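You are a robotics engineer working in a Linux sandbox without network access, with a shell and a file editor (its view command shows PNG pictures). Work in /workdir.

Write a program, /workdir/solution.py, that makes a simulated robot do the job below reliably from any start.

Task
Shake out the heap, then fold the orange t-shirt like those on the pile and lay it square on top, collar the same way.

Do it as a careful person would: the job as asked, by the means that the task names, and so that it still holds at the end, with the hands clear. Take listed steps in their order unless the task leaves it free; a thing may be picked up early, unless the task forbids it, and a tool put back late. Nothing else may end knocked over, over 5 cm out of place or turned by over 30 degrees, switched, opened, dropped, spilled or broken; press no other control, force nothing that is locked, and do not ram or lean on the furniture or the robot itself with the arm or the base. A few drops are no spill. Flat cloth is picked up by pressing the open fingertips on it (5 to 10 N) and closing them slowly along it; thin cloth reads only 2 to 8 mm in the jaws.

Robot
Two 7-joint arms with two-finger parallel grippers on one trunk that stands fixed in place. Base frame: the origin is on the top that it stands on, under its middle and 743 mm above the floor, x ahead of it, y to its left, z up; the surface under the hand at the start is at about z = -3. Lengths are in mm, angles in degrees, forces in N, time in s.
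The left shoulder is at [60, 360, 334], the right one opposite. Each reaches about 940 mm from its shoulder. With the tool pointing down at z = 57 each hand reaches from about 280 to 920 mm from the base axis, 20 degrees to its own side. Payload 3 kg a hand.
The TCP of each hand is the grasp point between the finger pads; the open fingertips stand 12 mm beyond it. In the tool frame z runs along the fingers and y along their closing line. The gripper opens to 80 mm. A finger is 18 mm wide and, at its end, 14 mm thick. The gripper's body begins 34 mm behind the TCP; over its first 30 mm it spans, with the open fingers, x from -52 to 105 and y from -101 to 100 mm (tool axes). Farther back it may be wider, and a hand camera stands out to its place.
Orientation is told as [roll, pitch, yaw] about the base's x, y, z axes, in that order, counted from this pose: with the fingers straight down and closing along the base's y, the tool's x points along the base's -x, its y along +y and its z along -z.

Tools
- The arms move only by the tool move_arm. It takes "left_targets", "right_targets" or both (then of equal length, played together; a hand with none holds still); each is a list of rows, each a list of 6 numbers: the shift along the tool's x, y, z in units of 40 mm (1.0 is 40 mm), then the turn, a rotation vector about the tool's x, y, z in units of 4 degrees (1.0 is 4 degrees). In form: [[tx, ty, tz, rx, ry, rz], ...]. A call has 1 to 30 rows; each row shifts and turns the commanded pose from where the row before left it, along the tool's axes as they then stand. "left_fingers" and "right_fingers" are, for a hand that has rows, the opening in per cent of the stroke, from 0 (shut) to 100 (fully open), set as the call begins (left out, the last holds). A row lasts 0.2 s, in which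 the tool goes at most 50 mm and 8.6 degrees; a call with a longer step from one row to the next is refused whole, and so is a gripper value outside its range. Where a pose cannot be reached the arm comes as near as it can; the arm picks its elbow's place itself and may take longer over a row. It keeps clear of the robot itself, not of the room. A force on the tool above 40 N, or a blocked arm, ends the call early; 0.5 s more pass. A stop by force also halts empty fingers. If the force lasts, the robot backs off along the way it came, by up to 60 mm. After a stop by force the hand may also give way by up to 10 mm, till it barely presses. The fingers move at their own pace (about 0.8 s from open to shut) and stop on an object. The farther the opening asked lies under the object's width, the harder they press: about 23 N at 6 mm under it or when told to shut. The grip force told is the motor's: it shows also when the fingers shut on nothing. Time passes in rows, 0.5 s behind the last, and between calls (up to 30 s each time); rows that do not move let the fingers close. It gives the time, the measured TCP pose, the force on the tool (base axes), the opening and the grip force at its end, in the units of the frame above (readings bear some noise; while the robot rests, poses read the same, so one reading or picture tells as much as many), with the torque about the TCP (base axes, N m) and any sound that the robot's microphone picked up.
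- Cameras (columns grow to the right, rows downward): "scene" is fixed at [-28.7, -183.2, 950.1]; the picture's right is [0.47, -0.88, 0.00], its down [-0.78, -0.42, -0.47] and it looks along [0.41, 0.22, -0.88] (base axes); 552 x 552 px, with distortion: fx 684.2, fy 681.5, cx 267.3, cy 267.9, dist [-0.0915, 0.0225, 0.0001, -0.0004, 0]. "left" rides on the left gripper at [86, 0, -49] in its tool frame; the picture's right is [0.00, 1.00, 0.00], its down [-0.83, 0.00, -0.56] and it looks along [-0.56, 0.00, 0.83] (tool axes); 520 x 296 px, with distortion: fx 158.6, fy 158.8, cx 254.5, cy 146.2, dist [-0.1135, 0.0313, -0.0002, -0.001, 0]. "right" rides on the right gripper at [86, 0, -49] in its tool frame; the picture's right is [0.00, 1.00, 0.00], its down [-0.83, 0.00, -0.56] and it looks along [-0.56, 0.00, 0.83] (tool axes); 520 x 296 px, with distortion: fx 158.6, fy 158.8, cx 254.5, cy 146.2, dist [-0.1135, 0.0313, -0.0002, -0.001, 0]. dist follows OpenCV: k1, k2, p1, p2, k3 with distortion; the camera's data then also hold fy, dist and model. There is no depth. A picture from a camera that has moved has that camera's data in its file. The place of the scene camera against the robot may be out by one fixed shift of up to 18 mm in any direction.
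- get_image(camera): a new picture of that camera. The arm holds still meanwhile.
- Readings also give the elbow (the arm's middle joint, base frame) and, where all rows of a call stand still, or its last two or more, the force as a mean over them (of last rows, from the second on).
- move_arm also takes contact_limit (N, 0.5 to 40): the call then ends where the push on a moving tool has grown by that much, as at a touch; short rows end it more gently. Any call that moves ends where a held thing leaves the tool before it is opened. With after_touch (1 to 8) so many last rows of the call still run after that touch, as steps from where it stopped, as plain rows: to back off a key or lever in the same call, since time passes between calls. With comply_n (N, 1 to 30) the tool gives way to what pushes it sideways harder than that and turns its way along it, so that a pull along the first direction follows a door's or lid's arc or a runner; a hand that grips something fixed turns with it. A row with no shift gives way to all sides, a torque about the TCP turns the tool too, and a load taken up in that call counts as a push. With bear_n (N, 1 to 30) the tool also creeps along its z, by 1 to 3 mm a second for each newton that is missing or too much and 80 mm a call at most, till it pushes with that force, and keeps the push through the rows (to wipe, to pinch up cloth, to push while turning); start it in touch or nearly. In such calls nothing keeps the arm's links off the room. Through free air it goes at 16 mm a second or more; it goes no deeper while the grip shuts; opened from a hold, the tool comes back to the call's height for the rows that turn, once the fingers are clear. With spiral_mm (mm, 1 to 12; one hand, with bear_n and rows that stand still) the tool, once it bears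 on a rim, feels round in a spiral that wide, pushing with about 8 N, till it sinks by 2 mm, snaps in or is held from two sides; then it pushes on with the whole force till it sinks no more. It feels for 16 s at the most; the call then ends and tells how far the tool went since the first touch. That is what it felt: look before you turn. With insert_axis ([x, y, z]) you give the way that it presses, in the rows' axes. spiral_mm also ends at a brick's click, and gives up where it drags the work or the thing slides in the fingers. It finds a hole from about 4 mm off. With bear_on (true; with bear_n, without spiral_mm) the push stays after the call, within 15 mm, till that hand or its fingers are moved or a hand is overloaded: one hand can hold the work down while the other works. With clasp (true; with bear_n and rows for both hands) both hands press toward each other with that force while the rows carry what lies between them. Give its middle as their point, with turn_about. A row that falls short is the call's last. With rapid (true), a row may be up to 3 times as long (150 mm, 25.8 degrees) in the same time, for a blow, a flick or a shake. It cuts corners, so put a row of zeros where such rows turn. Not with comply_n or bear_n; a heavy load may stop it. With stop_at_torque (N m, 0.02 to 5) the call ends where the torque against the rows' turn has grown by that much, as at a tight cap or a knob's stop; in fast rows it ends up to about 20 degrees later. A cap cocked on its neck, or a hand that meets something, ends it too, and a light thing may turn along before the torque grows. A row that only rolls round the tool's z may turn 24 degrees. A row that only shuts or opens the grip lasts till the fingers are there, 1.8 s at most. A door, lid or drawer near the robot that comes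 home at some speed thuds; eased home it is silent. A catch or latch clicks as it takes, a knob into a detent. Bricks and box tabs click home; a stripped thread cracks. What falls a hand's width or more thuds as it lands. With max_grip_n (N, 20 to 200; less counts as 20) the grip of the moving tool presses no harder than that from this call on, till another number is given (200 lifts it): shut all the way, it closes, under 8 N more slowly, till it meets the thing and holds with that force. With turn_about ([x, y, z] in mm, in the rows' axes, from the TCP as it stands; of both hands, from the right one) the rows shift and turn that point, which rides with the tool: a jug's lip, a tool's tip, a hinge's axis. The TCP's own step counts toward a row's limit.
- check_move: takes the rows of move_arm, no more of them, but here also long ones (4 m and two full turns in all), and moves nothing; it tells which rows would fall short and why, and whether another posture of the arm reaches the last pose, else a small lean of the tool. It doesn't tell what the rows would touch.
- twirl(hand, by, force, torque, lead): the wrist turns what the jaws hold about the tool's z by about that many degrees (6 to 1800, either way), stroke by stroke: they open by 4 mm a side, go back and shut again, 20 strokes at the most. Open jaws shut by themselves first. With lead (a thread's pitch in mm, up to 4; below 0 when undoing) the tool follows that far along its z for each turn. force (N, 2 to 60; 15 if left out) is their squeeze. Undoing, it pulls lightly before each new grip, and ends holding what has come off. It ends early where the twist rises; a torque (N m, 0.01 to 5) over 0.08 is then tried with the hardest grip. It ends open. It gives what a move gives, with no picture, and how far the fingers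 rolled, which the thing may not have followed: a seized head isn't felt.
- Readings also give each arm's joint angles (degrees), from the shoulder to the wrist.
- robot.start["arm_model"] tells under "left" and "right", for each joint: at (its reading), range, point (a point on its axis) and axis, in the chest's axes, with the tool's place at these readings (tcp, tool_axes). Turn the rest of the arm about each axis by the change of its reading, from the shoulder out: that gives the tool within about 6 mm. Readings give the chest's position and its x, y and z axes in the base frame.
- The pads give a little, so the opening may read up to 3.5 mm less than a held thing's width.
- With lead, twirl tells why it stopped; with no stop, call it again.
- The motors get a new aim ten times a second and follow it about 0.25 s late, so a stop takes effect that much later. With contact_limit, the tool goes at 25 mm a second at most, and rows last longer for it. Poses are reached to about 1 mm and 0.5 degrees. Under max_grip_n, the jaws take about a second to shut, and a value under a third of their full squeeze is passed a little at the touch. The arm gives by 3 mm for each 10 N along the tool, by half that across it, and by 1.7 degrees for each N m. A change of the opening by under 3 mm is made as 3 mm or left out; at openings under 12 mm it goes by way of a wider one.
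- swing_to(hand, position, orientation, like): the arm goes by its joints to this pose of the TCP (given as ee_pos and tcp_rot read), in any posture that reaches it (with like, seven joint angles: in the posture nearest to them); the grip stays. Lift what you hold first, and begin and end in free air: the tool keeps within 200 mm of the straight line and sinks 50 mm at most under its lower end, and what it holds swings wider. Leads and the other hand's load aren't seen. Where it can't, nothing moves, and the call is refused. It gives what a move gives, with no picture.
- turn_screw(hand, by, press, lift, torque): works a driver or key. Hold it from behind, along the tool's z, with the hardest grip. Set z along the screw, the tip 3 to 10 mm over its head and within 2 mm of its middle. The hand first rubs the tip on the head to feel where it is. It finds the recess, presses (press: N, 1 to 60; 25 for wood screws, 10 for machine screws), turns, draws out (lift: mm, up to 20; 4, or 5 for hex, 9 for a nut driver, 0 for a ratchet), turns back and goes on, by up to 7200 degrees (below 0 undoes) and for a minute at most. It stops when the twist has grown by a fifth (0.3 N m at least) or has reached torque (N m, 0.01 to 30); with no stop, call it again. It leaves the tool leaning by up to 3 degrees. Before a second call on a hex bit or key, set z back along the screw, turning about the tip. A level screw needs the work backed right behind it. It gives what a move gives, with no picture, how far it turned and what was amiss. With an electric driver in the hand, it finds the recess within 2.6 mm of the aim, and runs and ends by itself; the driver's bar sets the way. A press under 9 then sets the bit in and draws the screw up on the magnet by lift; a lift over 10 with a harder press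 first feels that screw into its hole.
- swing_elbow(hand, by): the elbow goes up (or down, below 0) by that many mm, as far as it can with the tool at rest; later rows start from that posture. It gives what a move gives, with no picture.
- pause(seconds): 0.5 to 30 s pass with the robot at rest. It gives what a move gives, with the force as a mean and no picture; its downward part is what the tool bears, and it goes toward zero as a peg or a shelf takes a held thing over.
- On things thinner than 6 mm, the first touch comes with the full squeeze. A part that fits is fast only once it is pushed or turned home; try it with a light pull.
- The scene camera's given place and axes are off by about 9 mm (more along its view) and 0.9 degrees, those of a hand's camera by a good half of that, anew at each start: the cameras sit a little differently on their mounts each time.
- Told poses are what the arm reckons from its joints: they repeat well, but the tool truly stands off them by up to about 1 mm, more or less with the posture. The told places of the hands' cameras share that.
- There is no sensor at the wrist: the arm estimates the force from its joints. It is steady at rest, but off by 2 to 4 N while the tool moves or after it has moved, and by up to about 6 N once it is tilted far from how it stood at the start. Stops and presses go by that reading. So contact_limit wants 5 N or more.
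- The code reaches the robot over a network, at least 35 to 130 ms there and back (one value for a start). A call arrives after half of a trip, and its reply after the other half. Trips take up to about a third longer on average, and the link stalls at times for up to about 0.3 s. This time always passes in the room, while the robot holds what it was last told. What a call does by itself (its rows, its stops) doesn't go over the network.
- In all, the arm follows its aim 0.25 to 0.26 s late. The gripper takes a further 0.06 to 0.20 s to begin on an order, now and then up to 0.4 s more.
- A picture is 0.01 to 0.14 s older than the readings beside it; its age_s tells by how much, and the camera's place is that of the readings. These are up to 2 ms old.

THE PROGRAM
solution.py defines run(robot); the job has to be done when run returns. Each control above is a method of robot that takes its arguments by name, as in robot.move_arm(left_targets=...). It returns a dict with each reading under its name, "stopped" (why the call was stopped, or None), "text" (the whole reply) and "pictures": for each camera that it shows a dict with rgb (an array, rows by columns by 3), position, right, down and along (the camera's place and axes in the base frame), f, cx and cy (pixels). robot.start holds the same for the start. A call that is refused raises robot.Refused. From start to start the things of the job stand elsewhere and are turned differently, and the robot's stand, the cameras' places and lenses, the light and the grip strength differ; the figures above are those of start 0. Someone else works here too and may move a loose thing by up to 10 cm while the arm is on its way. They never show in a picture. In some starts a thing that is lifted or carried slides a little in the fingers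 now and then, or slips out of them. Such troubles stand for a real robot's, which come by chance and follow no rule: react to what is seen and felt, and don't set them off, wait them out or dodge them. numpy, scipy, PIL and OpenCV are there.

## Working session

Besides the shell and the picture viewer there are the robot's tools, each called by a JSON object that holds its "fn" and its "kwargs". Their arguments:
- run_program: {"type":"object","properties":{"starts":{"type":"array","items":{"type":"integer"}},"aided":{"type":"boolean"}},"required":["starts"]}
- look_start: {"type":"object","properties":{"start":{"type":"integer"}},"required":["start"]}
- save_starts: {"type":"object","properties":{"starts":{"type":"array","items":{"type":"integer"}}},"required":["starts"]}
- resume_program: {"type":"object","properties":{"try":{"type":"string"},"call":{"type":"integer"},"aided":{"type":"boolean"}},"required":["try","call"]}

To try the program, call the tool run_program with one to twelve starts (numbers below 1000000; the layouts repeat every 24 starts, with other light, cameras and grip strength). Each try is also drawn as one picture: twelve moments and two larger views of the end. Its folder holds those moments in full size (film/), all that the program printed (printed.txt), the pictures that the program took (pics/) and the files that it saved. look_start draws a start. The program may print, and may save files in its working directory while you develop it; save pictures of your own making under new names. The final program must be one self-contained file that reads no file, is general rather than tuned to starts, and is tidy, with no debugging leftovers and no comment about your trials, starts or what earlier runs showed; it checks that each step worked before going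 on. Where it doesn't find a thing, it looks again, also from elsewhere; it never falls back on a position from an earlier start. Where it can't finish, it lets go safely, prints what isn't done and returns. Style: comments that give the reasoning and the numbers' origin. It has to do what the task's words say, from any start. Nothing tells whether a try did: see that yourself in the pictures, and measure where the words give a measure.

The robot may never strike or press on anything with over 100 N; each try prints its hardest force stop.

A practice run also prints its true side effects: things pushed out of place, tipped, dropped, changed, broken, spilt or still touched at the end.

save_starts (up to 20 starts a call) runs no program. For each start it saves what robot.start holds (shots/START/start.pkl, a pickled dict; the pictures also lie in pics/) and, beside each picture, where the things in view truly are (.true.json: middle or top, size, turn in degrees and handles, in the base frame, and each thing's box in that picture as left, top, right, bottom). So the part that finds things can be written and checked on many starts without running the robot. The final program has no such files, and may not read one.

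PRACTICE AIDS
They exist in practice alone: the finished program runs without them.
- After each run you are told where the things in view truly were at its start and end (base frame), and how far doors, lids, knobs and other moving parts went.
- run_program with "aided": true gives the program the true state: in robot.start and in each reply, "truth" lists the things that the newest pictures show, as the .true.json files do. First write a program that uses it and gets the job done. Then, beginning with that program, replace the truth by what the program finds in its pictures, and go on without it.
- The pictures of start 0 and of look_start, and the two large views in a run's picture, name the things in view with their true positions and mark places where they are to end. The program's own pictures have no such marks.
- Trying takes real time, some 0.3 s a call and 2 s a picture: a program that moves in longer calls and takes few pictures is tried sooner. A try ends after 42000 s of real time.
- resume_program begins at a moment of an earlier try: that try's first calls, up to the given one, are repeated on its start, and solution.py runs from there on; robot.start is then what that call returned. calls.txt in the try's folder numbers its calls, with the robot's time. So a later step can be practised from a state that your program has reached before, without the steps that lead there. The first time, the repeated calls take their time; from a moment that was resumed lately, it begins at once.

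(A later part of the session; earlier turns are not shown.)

View /workdir/view/a.jpg

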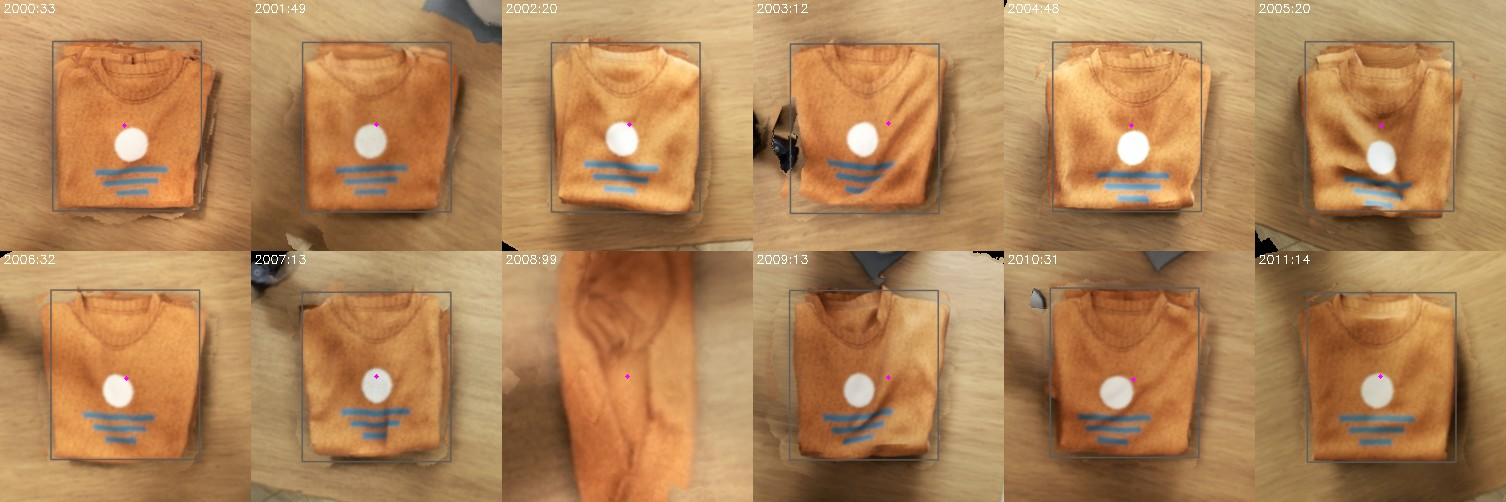

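```bash
cd /workdir; cat src/50_job.py
```

```text
# ---------------------------------------------------------------- the job

SURVEY = ((430, 250, 450, 34), (350, 180, 450, 60), (540, 330, 400, 15))      # x, |y|, z and pitch of the hands
EYE_PITCH, EYE_BEHIND = 17, 68    # so pitched, a camera is so far behind the TCP and sees down past the fingers
LEVEL = np.array([1, 1, 0, 0, 0, 0])          # keeps the level part of a change of pose
STRIP_PRESSES = ((390, 0), (70, 0))           # near its ends, so that little of it is pushed ahead
TO_PACKET = (NECK[0] - 1.5 * PILE_SIZE[0], 0), 180        # from the strip's frame to the packet's
PILE_END = -116                   # where scans show the pile's folded edge
ROUNDS = 14                       # of shaking out; it takes three at the least
ATTEMPTS, PATIENCE = 8, 4200      # at the whole job, and seconds for them; one takes about 600
NEAT, SQUARE = 24, 17             # flaw allowed in an outline, and between the edges on the pile


class Job:
    """The steps of the job, and what is known of the table, the pile and the shirt."""

    def __init__(self, robot):
        self.robot, self.arms = robot, Arms(robot)
        self.table_z, self.touches = 0.0, []
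        self.cameras = self.table = self.room = self.views = self.last_seen = None
        self.route = {}           # the ways from the last pinch on
        self.misses = 0           # pinches in a row that caught nothing
        self.carries = 0          # begun so far

    @property
    def allowance(self):
        """How far a measure may be missed. In the end, a nearly neat shirt is better than a heap."""
        return np.interp(self.arms.reading["t"] / PATIENCE, (0.5, 0.85, 1), (0, 5, 25))

    # -------- looking

    def picture(self, hand):
        return self.robot.get_image(camera=hand)["pictures"][hand]

    def view(self, goals):
        self.arms.travel(goals)
        self.arms.stay(goals, STROKE)
        return [View(self.picture(hand), self.cameras[hand]) for hand in goals]

    def look_round(self, ahead, up):
        """Views of the whole table, which also calibrate the hand cameras."""
        pictures = {hand: [] for hand in HANDS}
        for x, y, z, pitch in SURVEY:
            self.arms.travel({hand: pose((x + ahead, y * SIDE[hand]), z + up, 0, pitch) for hand in HANDS})
            self.arms.stay(HANDS, STROKE)
            for hand in HANDS:
                pictures[hand].append(self.picture(hand))
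        self.cameras = {hand: HandCamera(pictures[hand]) for hand in HANDS}
        return [View(picture, self.cameras[hand]) for hand in HANDS for picture in pictures[hand]]

    def survey(self):
        """Look all round for the table, the pile and the shirt; from elsewhere if one is missed."""
        for shift in ((0, 0), (60, 90), (-50, -50)):
            with contextlib.suppress(Trouble):
                views = self.look_round(*shift)
                self.table = find_table(views)
                pile = find_pile(views, self.table, self.table_z)
                if pile := find_print(self.view_closely(pile.origin), self.table_z + PILE_HEIGHT, pile):
                    self.room = Room(self.table, pile)
                    if cloth := find_cloth(views[::len(SURVEY)], self.table, self.table_z, pile):
                        self.last_seen = cloth.middle
                        return
        raise Trouble("the shirt or the pile can't be found")

    def view_widely(self, spot):
        """Views from both hands side by side, as nearly over a spot as they get."""
        for share in np.linspace(1, 0.1, 10):
            x, y = (400, 0) + share * (spot + (65, 0) - (400, 0))
            goals = {hand: pose((x, y + 140 * SIDE[hand]), 430, 0, 20)[None] for hand in HANDS}
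            if x > 150 and least(clearances(goals)) > 20:
                with contextlib.suppress(Trouble):
                    return self.view(goals)
        raise Trouble("the hands can't get over the table")

    def view_closely(self, spot):
        """The view from one hand's camera straight over a spot."""
        options = [{hand: unwound(hand, pose(spot + EYE_BEHIND * heading(yaw), z, yaw, EYE_PITCH))}
                   for z in (280, 380) for yaw in range(0, 360, 30) for hand in HANDS
                   if spot[0] > 60 or SIDE[hand] * spot[1] >= 0]
        for goals in sorted(options, key=lambda goals: -min(least(clearances(goals)), 40))[:8]:
            with contextlib.suppress(Trouble):
                return self.view(goals)
        raise Trouble("no hand can get over that spot")

    def scan(self, spot):
        """Views from one hand at up to nine places, over the middle and the edges of a packet."""
        ring = np.array([(0, 0), (1, 0), (1, 1), (0, 1), (-1, 1), (-1, 0), (-1, -1), (0, -1), (1, -1)]) * (85, 95)
        options = []
        for hand, yaw, z in itertools.product(HANDS, range(0, 360, 30), (200, 240)):
            if spot[0] > 60 or SIDE[hand] * spot[1] >= 0:
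                way = unwound(hand, pose(Frame(spot, yaw).to_base(ring + (EYE_BEHIND, 0)), z, yaw, EYE_PITCH))
                room = least(clearances({hand: way[:, None]}))
                options.append((np.clip(room, -10, AMPLE).mean() - z / 15, hand, way[room > 10]))
        for _, hand, way in ranked([option for option in options if len(option[2]) > 3], -np.inf)[:6]:
            views = []
            with contextlib.suppress(Trouble):
                self.arms.travel({hand: way[0]})
                for at in way:
                    self.arms.follow({hand: [at, at]}, CALM, STROKE)
                    views.append(View(self.picture(hand), self.cameras[hand]))
            if len(views) > 3:
                return views
        raise Trouble("no hand can get over that spot")

    def pile_in(self, views):
        return find_print(views, self.table_z + PILE_HEIGHT, self.room.pile)

    def moved_pile(self, views):
        """The pile's new frame, if the views show that someone has moved it."""
        if (pile := self.pile_in(views)) and norm(pile.origin - self.room.pile.origin) > 22:      # a far view's error
            return pile

    def locate_pile(self):
        spot = self.room.pile.origin
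        if not (pile := self.pile_in(self.view_closely(spot)) or self.pile_in(self.scan(spot))):
            raise Trouble("the pile's top can't be seen")
        log('pile', self.room.pile.offset_of(pile))
        self.room = Room(self.table, pile)

    def look(self, spot):
        """See the whole shirt, which should be about a spot."""
        self.views = []
        for _ in range(3):
            self.views += self.view_widely(spot)
            if self.moved_pile(self.views):
                self.locate_pile()
            cloth = find_cloth(self.views, self.table, self.table_z, self.room.pile)
            if not cloth:
                self.survey()
                spot, self.views = self.last_seen, []
            elif len(unseen := cloth.cut_off()) > 3:
                spot = unseen.mean(0)
            else:
                break
        if not cloth:
            raise Trouble("the shirt can't be found")
        self.last_seen = cloth.middle
        return cloth

    def see(self, shape, guess):
        """Check that the shirt has a shape, and find its frame."""
        cloth = self.look(guess.to_base(shape.middle))
        frame = shape.fit(cloth, guess)
        log('SEE', guess.offset_of(frame), 'flaw', shape.flaw(cloth, frame))
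        if shape is not FLAT and shape.flaw(cloth, frame) > NEAT + 15 + self.allowance:
            raise Trouble("a fold came out untidy")
        return cloth, frame

    def inspect(self, guess):
        """See the packet on the table or the pile; gives it, its frame and its faults."""
        spot = guess.origin
        for _ in range(3):
            self.views, pile = self.scan(spot), self.room.pile
            found = find_packet(self.views, self.table, self.table_z, pile, spot)
            dump(self)
            if found and norm(found[0].middle - spot) < 70:
                break
            spot = (found[0] if found else self.look(self.last_seen)).middle
        else:
            raise Trouble("the folded shirt can't be found")
        cloth, with_pile = found
        top = self.table_z + np.median(cloth.height[cloth.mask])
        front = find_print(self.views, top, Frame(cloth.middle, guess.angle), 40)
        packet = packet_frame(cloth, (front or guess).angle)
        # A pile that a drag has shoved shows beyond the packet's folded edge.
        if misplacement(packet, pile) < 70:
            whole, own = (np.mean([each.edge_from(pile, (0, y), (-1, 0))[0] for y in (-50, 0, 50)])
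                          for each in (with_pile, cloth))
            log('FAR', whole, own)
            if whole < min(own, PILE_END) - 6:
                self.room = Room(self.table, pile.moved((whole - PILE_END, 0)))
        return cloth, packet, faults(cloth, packet, front, self.room.floor(cloth.edge).max())

    # -------- handling cloth

    def approach(self, plan):
        """Bring the hands over the start of a plan; gives its ways at the table's true height."""
        if least(clearances(plan)) < -25 or not all(map(self.room.keeps_off, plan.values())):
            raise Trouble("there is no room for the hands")
        ways = {hand: raised(way, self.table_z) for hand, way in plan.items()}
        above = {hand: raised(way[:1], 110) for hand, way in ways.items()}
        # Hands that will be close swing in wider apart; one that goes under the other arm comes from the side.
        middle = np.mean(list(above.values()), axis=0)
        apart = {hand: at + 35 * unit((at - middle) * LEVEL) for hand, at in above.items()}
        close = clearances(above)[-1].min() < 70 and least(clearances(apart)) > min(least(clearances(above)), 5)
        for goals in (apart if close else above, {hand: swung_aside(hand, at[0]) for hand, at in above.items()}):
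            with contextlib.suppress(Trouble):
                self.arms.travel(goals)
                if goals is not above:
                    self.arms.thread(above, 1, CALM)
                return ways
        raise Trouble("the hands can't get there")

    def get_ready(self, plans, least_score=-150):
        """Bring the hands over the start of the best plan that the arms can carry through."""
        # The arms' model errs by 20 mm, so a plan that fails is tried again with that much more room.
        demands = (AMPLE / 2, 0), (1.5 * AMPLE, 11)
        for (score, plan), (wanted, slack) in itertools.product(ranked(plans, least_score)[:10], demands):
            with contextlib.suppress(Trouble):
                ways = self.approach(eased(self.room, lambda _: (plan, []), wanted=wanted)[1])
                if self.arms.can_follow(ways, slack):
                    log('READY', round(score), list(ways), why(self.room, ways))
                    return ways

    def rehearse(self, plans):
        """Like get_ready, but the empty hands first try the high part of each way: no check foretells it all."""
        for score, plan in plans:
            with contextlib.suppress(Trouble):
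                ways = self.approach(plan)
                if self.arms.can_follow(part(ways, slice(3))):
                    try:
                        self.arms.follow({hand: raised(way[0], 45) for hand, way in ways.items()}, CALM)
                        self.arms.thread(part(ways, slice(2, None)), len(ways["left"]) - 4, CALM)
                        in_reach = self.arms.can_follow(part(ways, slice(-2, None)))
                    finally:
                        self.retrace(ways, 3, -3)
                    if in_reach:
                        log('READY', round(score), list(ways), why(self.room, ways))
                        return self.approach(plan)

    def retrace(self, ways, first, last):
        """Go back along the ways to a pose, from where the hands are but from none beyond last."""
        apart = sum(norm(way[:last + 1, :3] - self.arms.pose(hand)[:3]) for hand, way in ways.items())
        poses = range(max(apart.argmin(), first), first - 1, -1)
        with contextlib.suppress(Trouble):
            self.arms.thread(part(ways, poses), len(poses), CALM)

    def press(self, ways, opening, thickness):
        """Lower the open fingertips at the ways' first poses till they press on the cloth."""
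        self.arms.follow({hand: raised(way[0], thickness) for hand, way in ways.items()}, GENTLE, opening)
        self.arms.touch({hand: raised(way[0], self.table_z - 2 - way[0, 2]) for hand, way in ways.items()})
        self.touches += [self.arms.pose(hand)[2] for hand in ways]
        self.table_z = min(min(self.touches) - FINGERTIP - 1, 0)      # the lowest touch was on 1 mm of cloth

    def pinch(self, ways, opening, thickness, at_least=EMPTY_JAWS):
        """Close the pressing fingers, drawing a little toward the ways' second poses."""
        arms, self.route = self.arms, dict(ways)
        self.press(ways, opening, thickness)
        goals = {}
        for hand, way in ways.items():
            # After a miss, a hand that stands on a wad presses into it, by 10 N more at most.
            spare = arms.pose(hand)[2] - tip_depth(way[0], opening) - self.room.floor(way[0, :2]) - self.table_z - 1
            deeper = np.clip(spare, 0, min(2 * self.misses, 3))
            goals[hand] = raised(arms.pose(hand), -deeper) + (way[1] - way[0]) * LEVEL / 2
        try:
            arms.follow(goals, 30, 0, max_grip_n=20)
        except Trouble:       # a finger that chatters on bare wood stops the call, and the hand eases off
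            arms.stay(ways, 0)
        before = np.inf
        while 3 < (width := max(map(arms.opening, ways))) < before - 1:       # the jaws may still be closing
            before = width
            arms.stay(ways)
        self.misses = 0 if min(map(arms.opening, ways)) > at_least else self.misses + 1
        return not self.misses

    def bear(self, ways, speeds, **options):
        """Move with the cloth and check that it is still held."""
        self.arms.follow(ways, speeds, **options)
        if min(map(self.arms.opening, ways)) < EMPTY_JAWS:
            raise Trouble("the cloth slipped from a hand")

    def release(self, ways, opening):
        """Open the fingers on the step to the ways' last poses, and draw them out of the cloth."""
        ways = {hand: along_way(way[-2:], (0.25, 1, 1)) for hand, way in ways.items()}
        for way in ways.values():
            way[:, 2] += tip_depth(way, opening) - FINGERTIP
            way[-1, :3] -= 35 * tool_axes(way[-1])[:, 2]
        self.arms.follow(ways, (20, 60, CALM), opening)

    def let_go(self):
        """Take whatever hangs from the hands back the way it came, open them and lift them clear."""
        arms, ways = self.arms, self.route
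        if any(EMPTY_JAWS < arms.opening(hand) < 20 and arms.pose(hand)[2] > 130 for hand in ways):
            self.retrace(ways, 1, HANGING)
        with contextlib.suppress(Trouble):
            arms.stay(HANDS, STROKE / 2)
        arms.rise(HANDS, 180)
< truncated lines 278-327 >
...SK] * (HANGING - 1)))
        self.arms.raise_elbows(ways)
        ways = part(ways, slice(HANGING, None))
        ways = part(self.stretch(ways) if len(ways) == 2 else ways, slice(1, None))
        hanging, laid = np.mean([way[[0, -1], :2] for way in ways.values()], axis=0)
        flick = pose(50 * unit(laid - hanging), -30, 0)
        self.bear({hand: [way[0] + k * flick for k in (1, 0, 1, 0, 1, 0, 0, 0)] for hand, way in ways.items()},
                  2 * BRISK, rapid=True)
        self.bear(part(ways, slice(1, -1)), (CALM, BRISK, BRISK, CALM))
        self.release(ways, 22)
        self.arms.rise(ways, 150)
        self.last_seen = 0.45 * hanging + 0.55 * laid

    def choices(self, cloth, lie, held):
        """Lists of plans, each with the fingers' opening, the most promising first."""
        if lie and lie.misfit(cloth) < 22:        # its corners are then known to within the fingers' reach
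            yield plans_by_edge(self.room, cloth, lie, held), 40
        if len(held) == 1 and norm(np.subtract(*cloth.ends())) > 480:       # only opposite corners are so far apart
            yield plans_by_ends(self.room, cloth), 50
        tips = sorted(cloth.tips(), key=lambda tip: any(norm(tip - point) < 150 for point in held))
        for plans in plans_by_tip(self.room, cloth, [*tips, cloth.middle + 1]):
            yield plans, 60

    def smooth(self, cloth, frame):
        """Stroke pleats out, toward where the outline falls short, as long as that helps."""
        before = np.full(len(SPOTS), np.inf)
        for _ in range(7):
            lack = lack_at_spots(cloth, frame)
            need = (lack - SLIGHT_LACK) * (lack < np.minimum(GROSS_LACK, 0.8 * before))
            log('SMOOTH', lack, need.argmax() if need.max() > 0 else None)
            if need[spot := need.argmax()] <= 0:
                break
            before[spot] = lack[spot]
            if ways := self.get_ready(stroke_plans(self.room, cloth, frame, SPOTS[spot], lack[spot]), -30):
                with self.attempt("A stroke"):
                    self.stroke(ways, 24)
                cloth, frame = self.see(FLAT, frame)
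        return cloth, frame

    def shake_out(self):
        """Hang, shake and lay the shirt till it lies flat on its front; gives its frame."""
        held, nearly_flat, failures = [], 0, 0
        for _ in range(ROUNDS):
            cloth = self.look(self.last_seen)
            lie = fit_lie(cloth) if cloth.area > 0.5 * FLAT.area else None
            if cloth.area > NEARLY_FLAT:
                cloth, frame = self.smooth(cloth, FLAT.fit(cloth, lie.frame))
                log('FLAT', cloth.shows_print(), 'flaw', FLAT.flaw(cloth, frame), side_fold_merits(self.room, frame.place))
                # Each time that it is nearly right, a little less is asked of the next.
                if (FLAT.flaw(cloth, frame) < NEAT + 4 * nearly_flat and not cloth.shows_print()
                        and side_fold_merits(self.room, frame.place).max() > -20 - 8 * nearly_flat):
                    return frame
                lie, nearly_flat = fit_lie(cloth), nearly_flat + 1
            if lie: log('LIE', lie.numbers, lie.misfit(cloth), cloth.area, cloth.shows_print())
            for plans, opening in itertools.islice(self.choices(cloth, lie, held), failures // 2, None):
                log('PLANS', opening, np.sort([p[0] for p in plans])[::-1][:6])
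                if ways := self.get_ready(plans):
                    break
            else:
                raise Trouble("the shirt lies out of reach")
            held, failures = [], failures + 1
            with self.attempt("A shake"):
                self.shake_and_lay(ways, opening)
                held, failures = [way[-1, :2] for way in ways.values()], 0
        raise Trouble("the shirt would not lie flat")

    # -------- folding

    def fold(self, shape, frame, holds_for, bite, wanted, presses, lead=None):
        """Make one fold, first sliding the shirt if the arms lack the room wanted; gives its frame."""
        def later(places):
            """A place that seemed roomy and failed all the same is shunned."""
            nearness = np.maximum(40 - norm((places - frame.place) * (0.5, 0.5, 2)), 0)
            return self.room.folding(holds, places) - roomy * nearness

        slides = misses = 0
        while slides + misses < 6:
            cloth, frame = self.see(shape, frame)
            holds = holds_for(cloth, frame, bite + 6 * misses)
            holds[0, :, 5] /= 1 + 2 * misses      # after a miss, the hand bites deeper and stands straighter
            plans = [(self.room.margin(ways), ways) for ways in self.room.manned(in_places(holds, frame.place))]
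            log('FOLD', frame.place, self.room.holding(holds, frame.place), why(self.room, max(plans, key=lambda p: p[0])[1]))
            roomy = self.room.folding(holds, frame.place) > wanted - 10 * slides
            if not (ways := roomy and misses < 2 + slides and self.get_ready(plans, -AMPLE - 10 * slides)):
                frame = self.slide(frame, shape, self.presses(cloth, frame, presses), later, lead)
                slides += 1
            elif self.pinch(ways, bite + 6 * misses + BESIDE, 8, TWO_PLIES):
                with self.attempt("A fold"):
                    self.bear(part(ways, slice(1, -1)), CALM)
                    self.release(ways, 18)
                self.arms.rise(ways, 150)
                return frame
            else:
                self.let_go()
                misses += 1
        raise Trouble("a fold could not be made")

    def turn_like_pile(self, frame):
        """Turn the strip if the packet couldn't be carried as it would lie. It has room for both hands yet."""
        def later(places):
            askew = abs(wrap(places[:, 2] + 180 - self.room.pile.angle))
            room = self.room.folding(end_fold(cloth, frame, END_BITE), places)
            return np.minimum(room - 20, 0) + np.minimum(room, 0) - askew / 2

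        for _ in range(2):
            cloth, frame = self.see(STRIP, frame)
            packet = frame.moved(*TO_PACKET)
            if abs(wrap(packet.angle - self.room.pile.angle)) < 30 or carry_plans(self.room, packet, AMPLE / 2, -20):
                break
            frame = self.slide(frame, STRIP, self.presses(cloth, frame, STRIP_PRESSES), later)
        return frame

    def fold_up(self, frame):
        """Fold both sides in and the collar's half over them; gives the packet's frame."""
        first = (1, -1)[side_fold_merits(self.room, frame.place).argmax()]
        for shape, side, far_edge in ((FLAT, first, HEM[1]), (ONE_SIDE_IN[first], -first, CREASE)):
            y = side * (57 - far_edge)
            frame = self.fold(shape, frame, functools.partial(side_fold, side), SIDE_BITE, -14,
                              ((380, y), (60, y)), np.array([0, -side]))
        return self.fold(STRIP, self.turn_like_pile(frame), end_fold, END_BITE, 8, STRIP_PRESSES).moved(*TO_PACKET)

    # -------- stacking

    def carry(self, packet, least_score):
        """Carry the packet to the pile with both hands; gives its new frame, or None if they can't."""
        for more_room in np.roll((0, 20, 40), -self.carries):        # after a failure, another way comes first
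            plans = carry_plans(self.room, packet, AMPLE / 2 + more_room, least_score - 3 * more_room)
            if (ways := self.rehearse(plans)) or not plans:
                break
        if not ways:
            return None
        if not self.pinch(ways, END_BITE + BESIDE, 20):
            raise Trouble("a pinch caught no cloth")
        self.carries += 1
        self.bear(part(ways, slice(1, 4)), CALM)
        self.arms.thread(part(ways, slice(4, None)), OVER_PILE - 3, CALM)
        if pile := self.moved_pile([View(self.picture(hand), self.cameras[hand]) for hand in HANDS]):
            moved, self.room = pile.moved(*self.room.pile.offset_of(Frame((0, 0), 0))), Room(self.table, pile)
            ways = {hand: in_places(way, np.append(moved.origin, wrap(moved.angle))) for hand, way in ways.items()}
        self.arms.thread(part(ways, slice(OVER_PILE + 1, None)), 2, GENTLE, regardless=True)
        self.route = {}           # most of the packet lies by now; if a hand falls short, the rest is dropped
        with self.attempt("Laying the folded shirt"):
            self.arms.thread(part(ways, slice(-3, None)), 2, GENTLE)
            self.release(ways, 32)
        self.retrace(ways, 4, -4)       # the arms may be wound round the mast
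        touching, halfway = np.mean([way[-5:-3, :2] for way in ways.values()], axis=0)
        return Frame(halfway, angle_of(touching - halfway)).moved((PILE_SIZE[0] / 2 - LAYING[1, 0], 0))

    def pull(self, plans):
        """Pull at the packet with one hand; gives where it should then be, or None if no plan can be done."""
        if not (ways := self.get_ready(plans)):
            return None
        if not self.pinch(ways, END_BITE + BESIDE, 20):
            raise Trouble("a pinch caught no cloth")
        self.arms.follow(part(ways, slice(1, -1)), GENTLE)
        self.release(ways, 32)
        self.arms.rise(ways, 150)
        return self.room.pile

    def drag(self, packet):
        return self.pull(drag_plans(self.room, packet))

    def line_up(self, packet, to_drag, wanted):
        """Slide the packet before the pile's collar, or else turn it like the pile where both hands reach."""
        before = self.room.before_pile

        def later(places):
            if to_drag:
                return AMPLE - norm(before.to_local(in_places(PACKET.outline, places)) - PACKET.outline).mean(-1) / 2
            reach = np.minimum(self.room.holding(pinch_at(*folded_edge((85, -85), 10)), places), wanted)
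            return reach - wanted - 20 - abs(wrap(places[:, 2] - before.angle)) / 3

        return self.slide(packet, PACKET, pinch_at((-10, 0), (-10, 0)), later)

    def bring_nearer(self, packet, tries):
        """Take the packet a step toward its place; gives its new frame, or None if nothing helps."""
        if self.room.floor(packet.to_base(0.7 * PACKET.edge)).any():
            return self.drag(packet) or self.carry(packet, -15)
        self.locate_pile()
        room = self.room
        to_drag = (tries < 3 and room.lying(PACKET.outline, room.before_pile.place) > 0
                   and ranked(drag_plans(room, room.before_pile), -3))
        in_line = misplacement(packet, room.before_pile) < 30 * tries       # dragged up at a slant, it turns the pile
        least_score = -22 if to_drag and not in_line else -40 - 10 * tries
        return (self.carry(packet, least_score) or (in_line and self.drag(packet))
                or self.line_up(packet, to_drag, tries * AMPLE))

    def insist_on(self, excess, slack=0):
        """Check the measures of a neat shirt; gives a fault that is within the allowance, if there is one."""
        log('FAULTS', {k[-12:]: round(v) for k, v in excess.items()})
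        worst = max(excess, key=excess.get)
        if excess[worst] > self.allowance + slack:
            raise Trouble(f"the folded shirt {worst}")
        return worst if excess[worst] > 0 else None

    def off_square(self, cloth, packet):
        """How far the packet's worst edge or corner lies from the pile's."""
        outline = self.room.pile.to_local(cloth.edge)
        extents = np.array([outline.max(0), -outline.min(0)])
        return max(abs(extents - np.divide(PILE_SIZE, 2)).max(), misplacement(packet, self.room.pile))

    def stack(self, guess):
        """Bring the packet onto the pile and draw it square; gives any slight fault that is left."""
        cloth, packet, excess = self.inspect(guess)
        self.insist_on(excess, 4)         # it settles as it is carried
        tugs = 0
        for tries in range(1, 9):
            guess = packet
            with self.attempt("Stacking"):
                if misplacement(packet, self.room.pile) > 45:         # more than tugs at its corners put right
                    guess = self.bring_nearer(packet, tries)
                elif tugs < 3 and max(self.off_square(cloth, packet) - SQUARE - 2 * tugs, *excess.values()) > 0:
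                    tugs += 1         # each loosens the folds
                    guess = self.pull(tug_plans(self.room, cloth, packet)) or self.drag(packet)
                else:
                    guess = None
            if not guess:
                break
            cloth, packet, excess = self.inspect(guess)
            self.insist_on(excess, 15 + misplacement(packet, self.room.pile) / 5)        # no tug mends more
            log('STACK', guess.offset_of(packet), self.room.pile.offset_of(packet), misplacement(packet, self.room.pile), [round(v) for v in excess.values()])
        return self.insist_on({**excess, "is not square on the pile": self.off_square(cloth, packet) - LEEWAY})

    def take_off(self, spot):
        """If any of the shirt lies on the pile, put the shirt down at a spot."""
        for _ in range(3):
            pile = self.room.pile
            found = find_packet(self.scan(pile.origin), self.table, self.table_z, pile, pile.origin)
            if not found or depth_in_box(pile.to_local(found[0].edge), PILE_SIZE).max() < 15:
                return
            grip = abreast(np.array([found[0].middle] * 2), 0, 0)
            heights = PILE_HEIGHT + ON_TABLE + 6, IN_GAP["left"][2]
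            plans = [(self.room.margin(ways), ways) for angle in range(0, 180, 30)
                     for ways in self.room.manned(hold(grip, heights, [angle] * 2))]
            with self.attempt("Taking the shirt off the pile"):
                if (ways := self.get_ready(plans)) and self.pinch(ways, 70, 30):
                    self.bear(part(ways, 1), CALM)
                    self.route, self.last_seen = {}, spot
                    self.arms.travel({hand: pose(spot, way[1, 2], 0) for hand, way in ways.items()})
                    self.arms.follow({hand: pose(spot, 110, 0) for hand in ways}, CALM)
                self.let_go()

    def work(self):
        """Do the job; gives any slight fault that is left."""
        self.survey()
        heap = self.last_seen
        for attempts in itertools.count(1):
            try:
                return self.stack(self.fold_up(self.shake_out()))
            except (Trouble, ValueError) as trouble:      # the latter from an outline that nothing fits
                if attempts == ATTEMPTS or self.arms.reading["t"] > PATIENCE:
                    raise
                print(f"Beginning anew: {trouble}")
            self.let_go()
            self.take_off(heap)


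def run(robot):
    job = Job(robot)
    try:
        fault = job.work()
        print(f"Not quite done: the folded shirt {fault}" if fault else "The shirt is folded and lies on the pile.")
    except (Trouble, ValueError) as trouble:
        job.let_go()
        print(f"Not done: the shirt does not lie neatly folded on the pile, as {trouble}")
    job.arms.rise(HANDS, 300)
```

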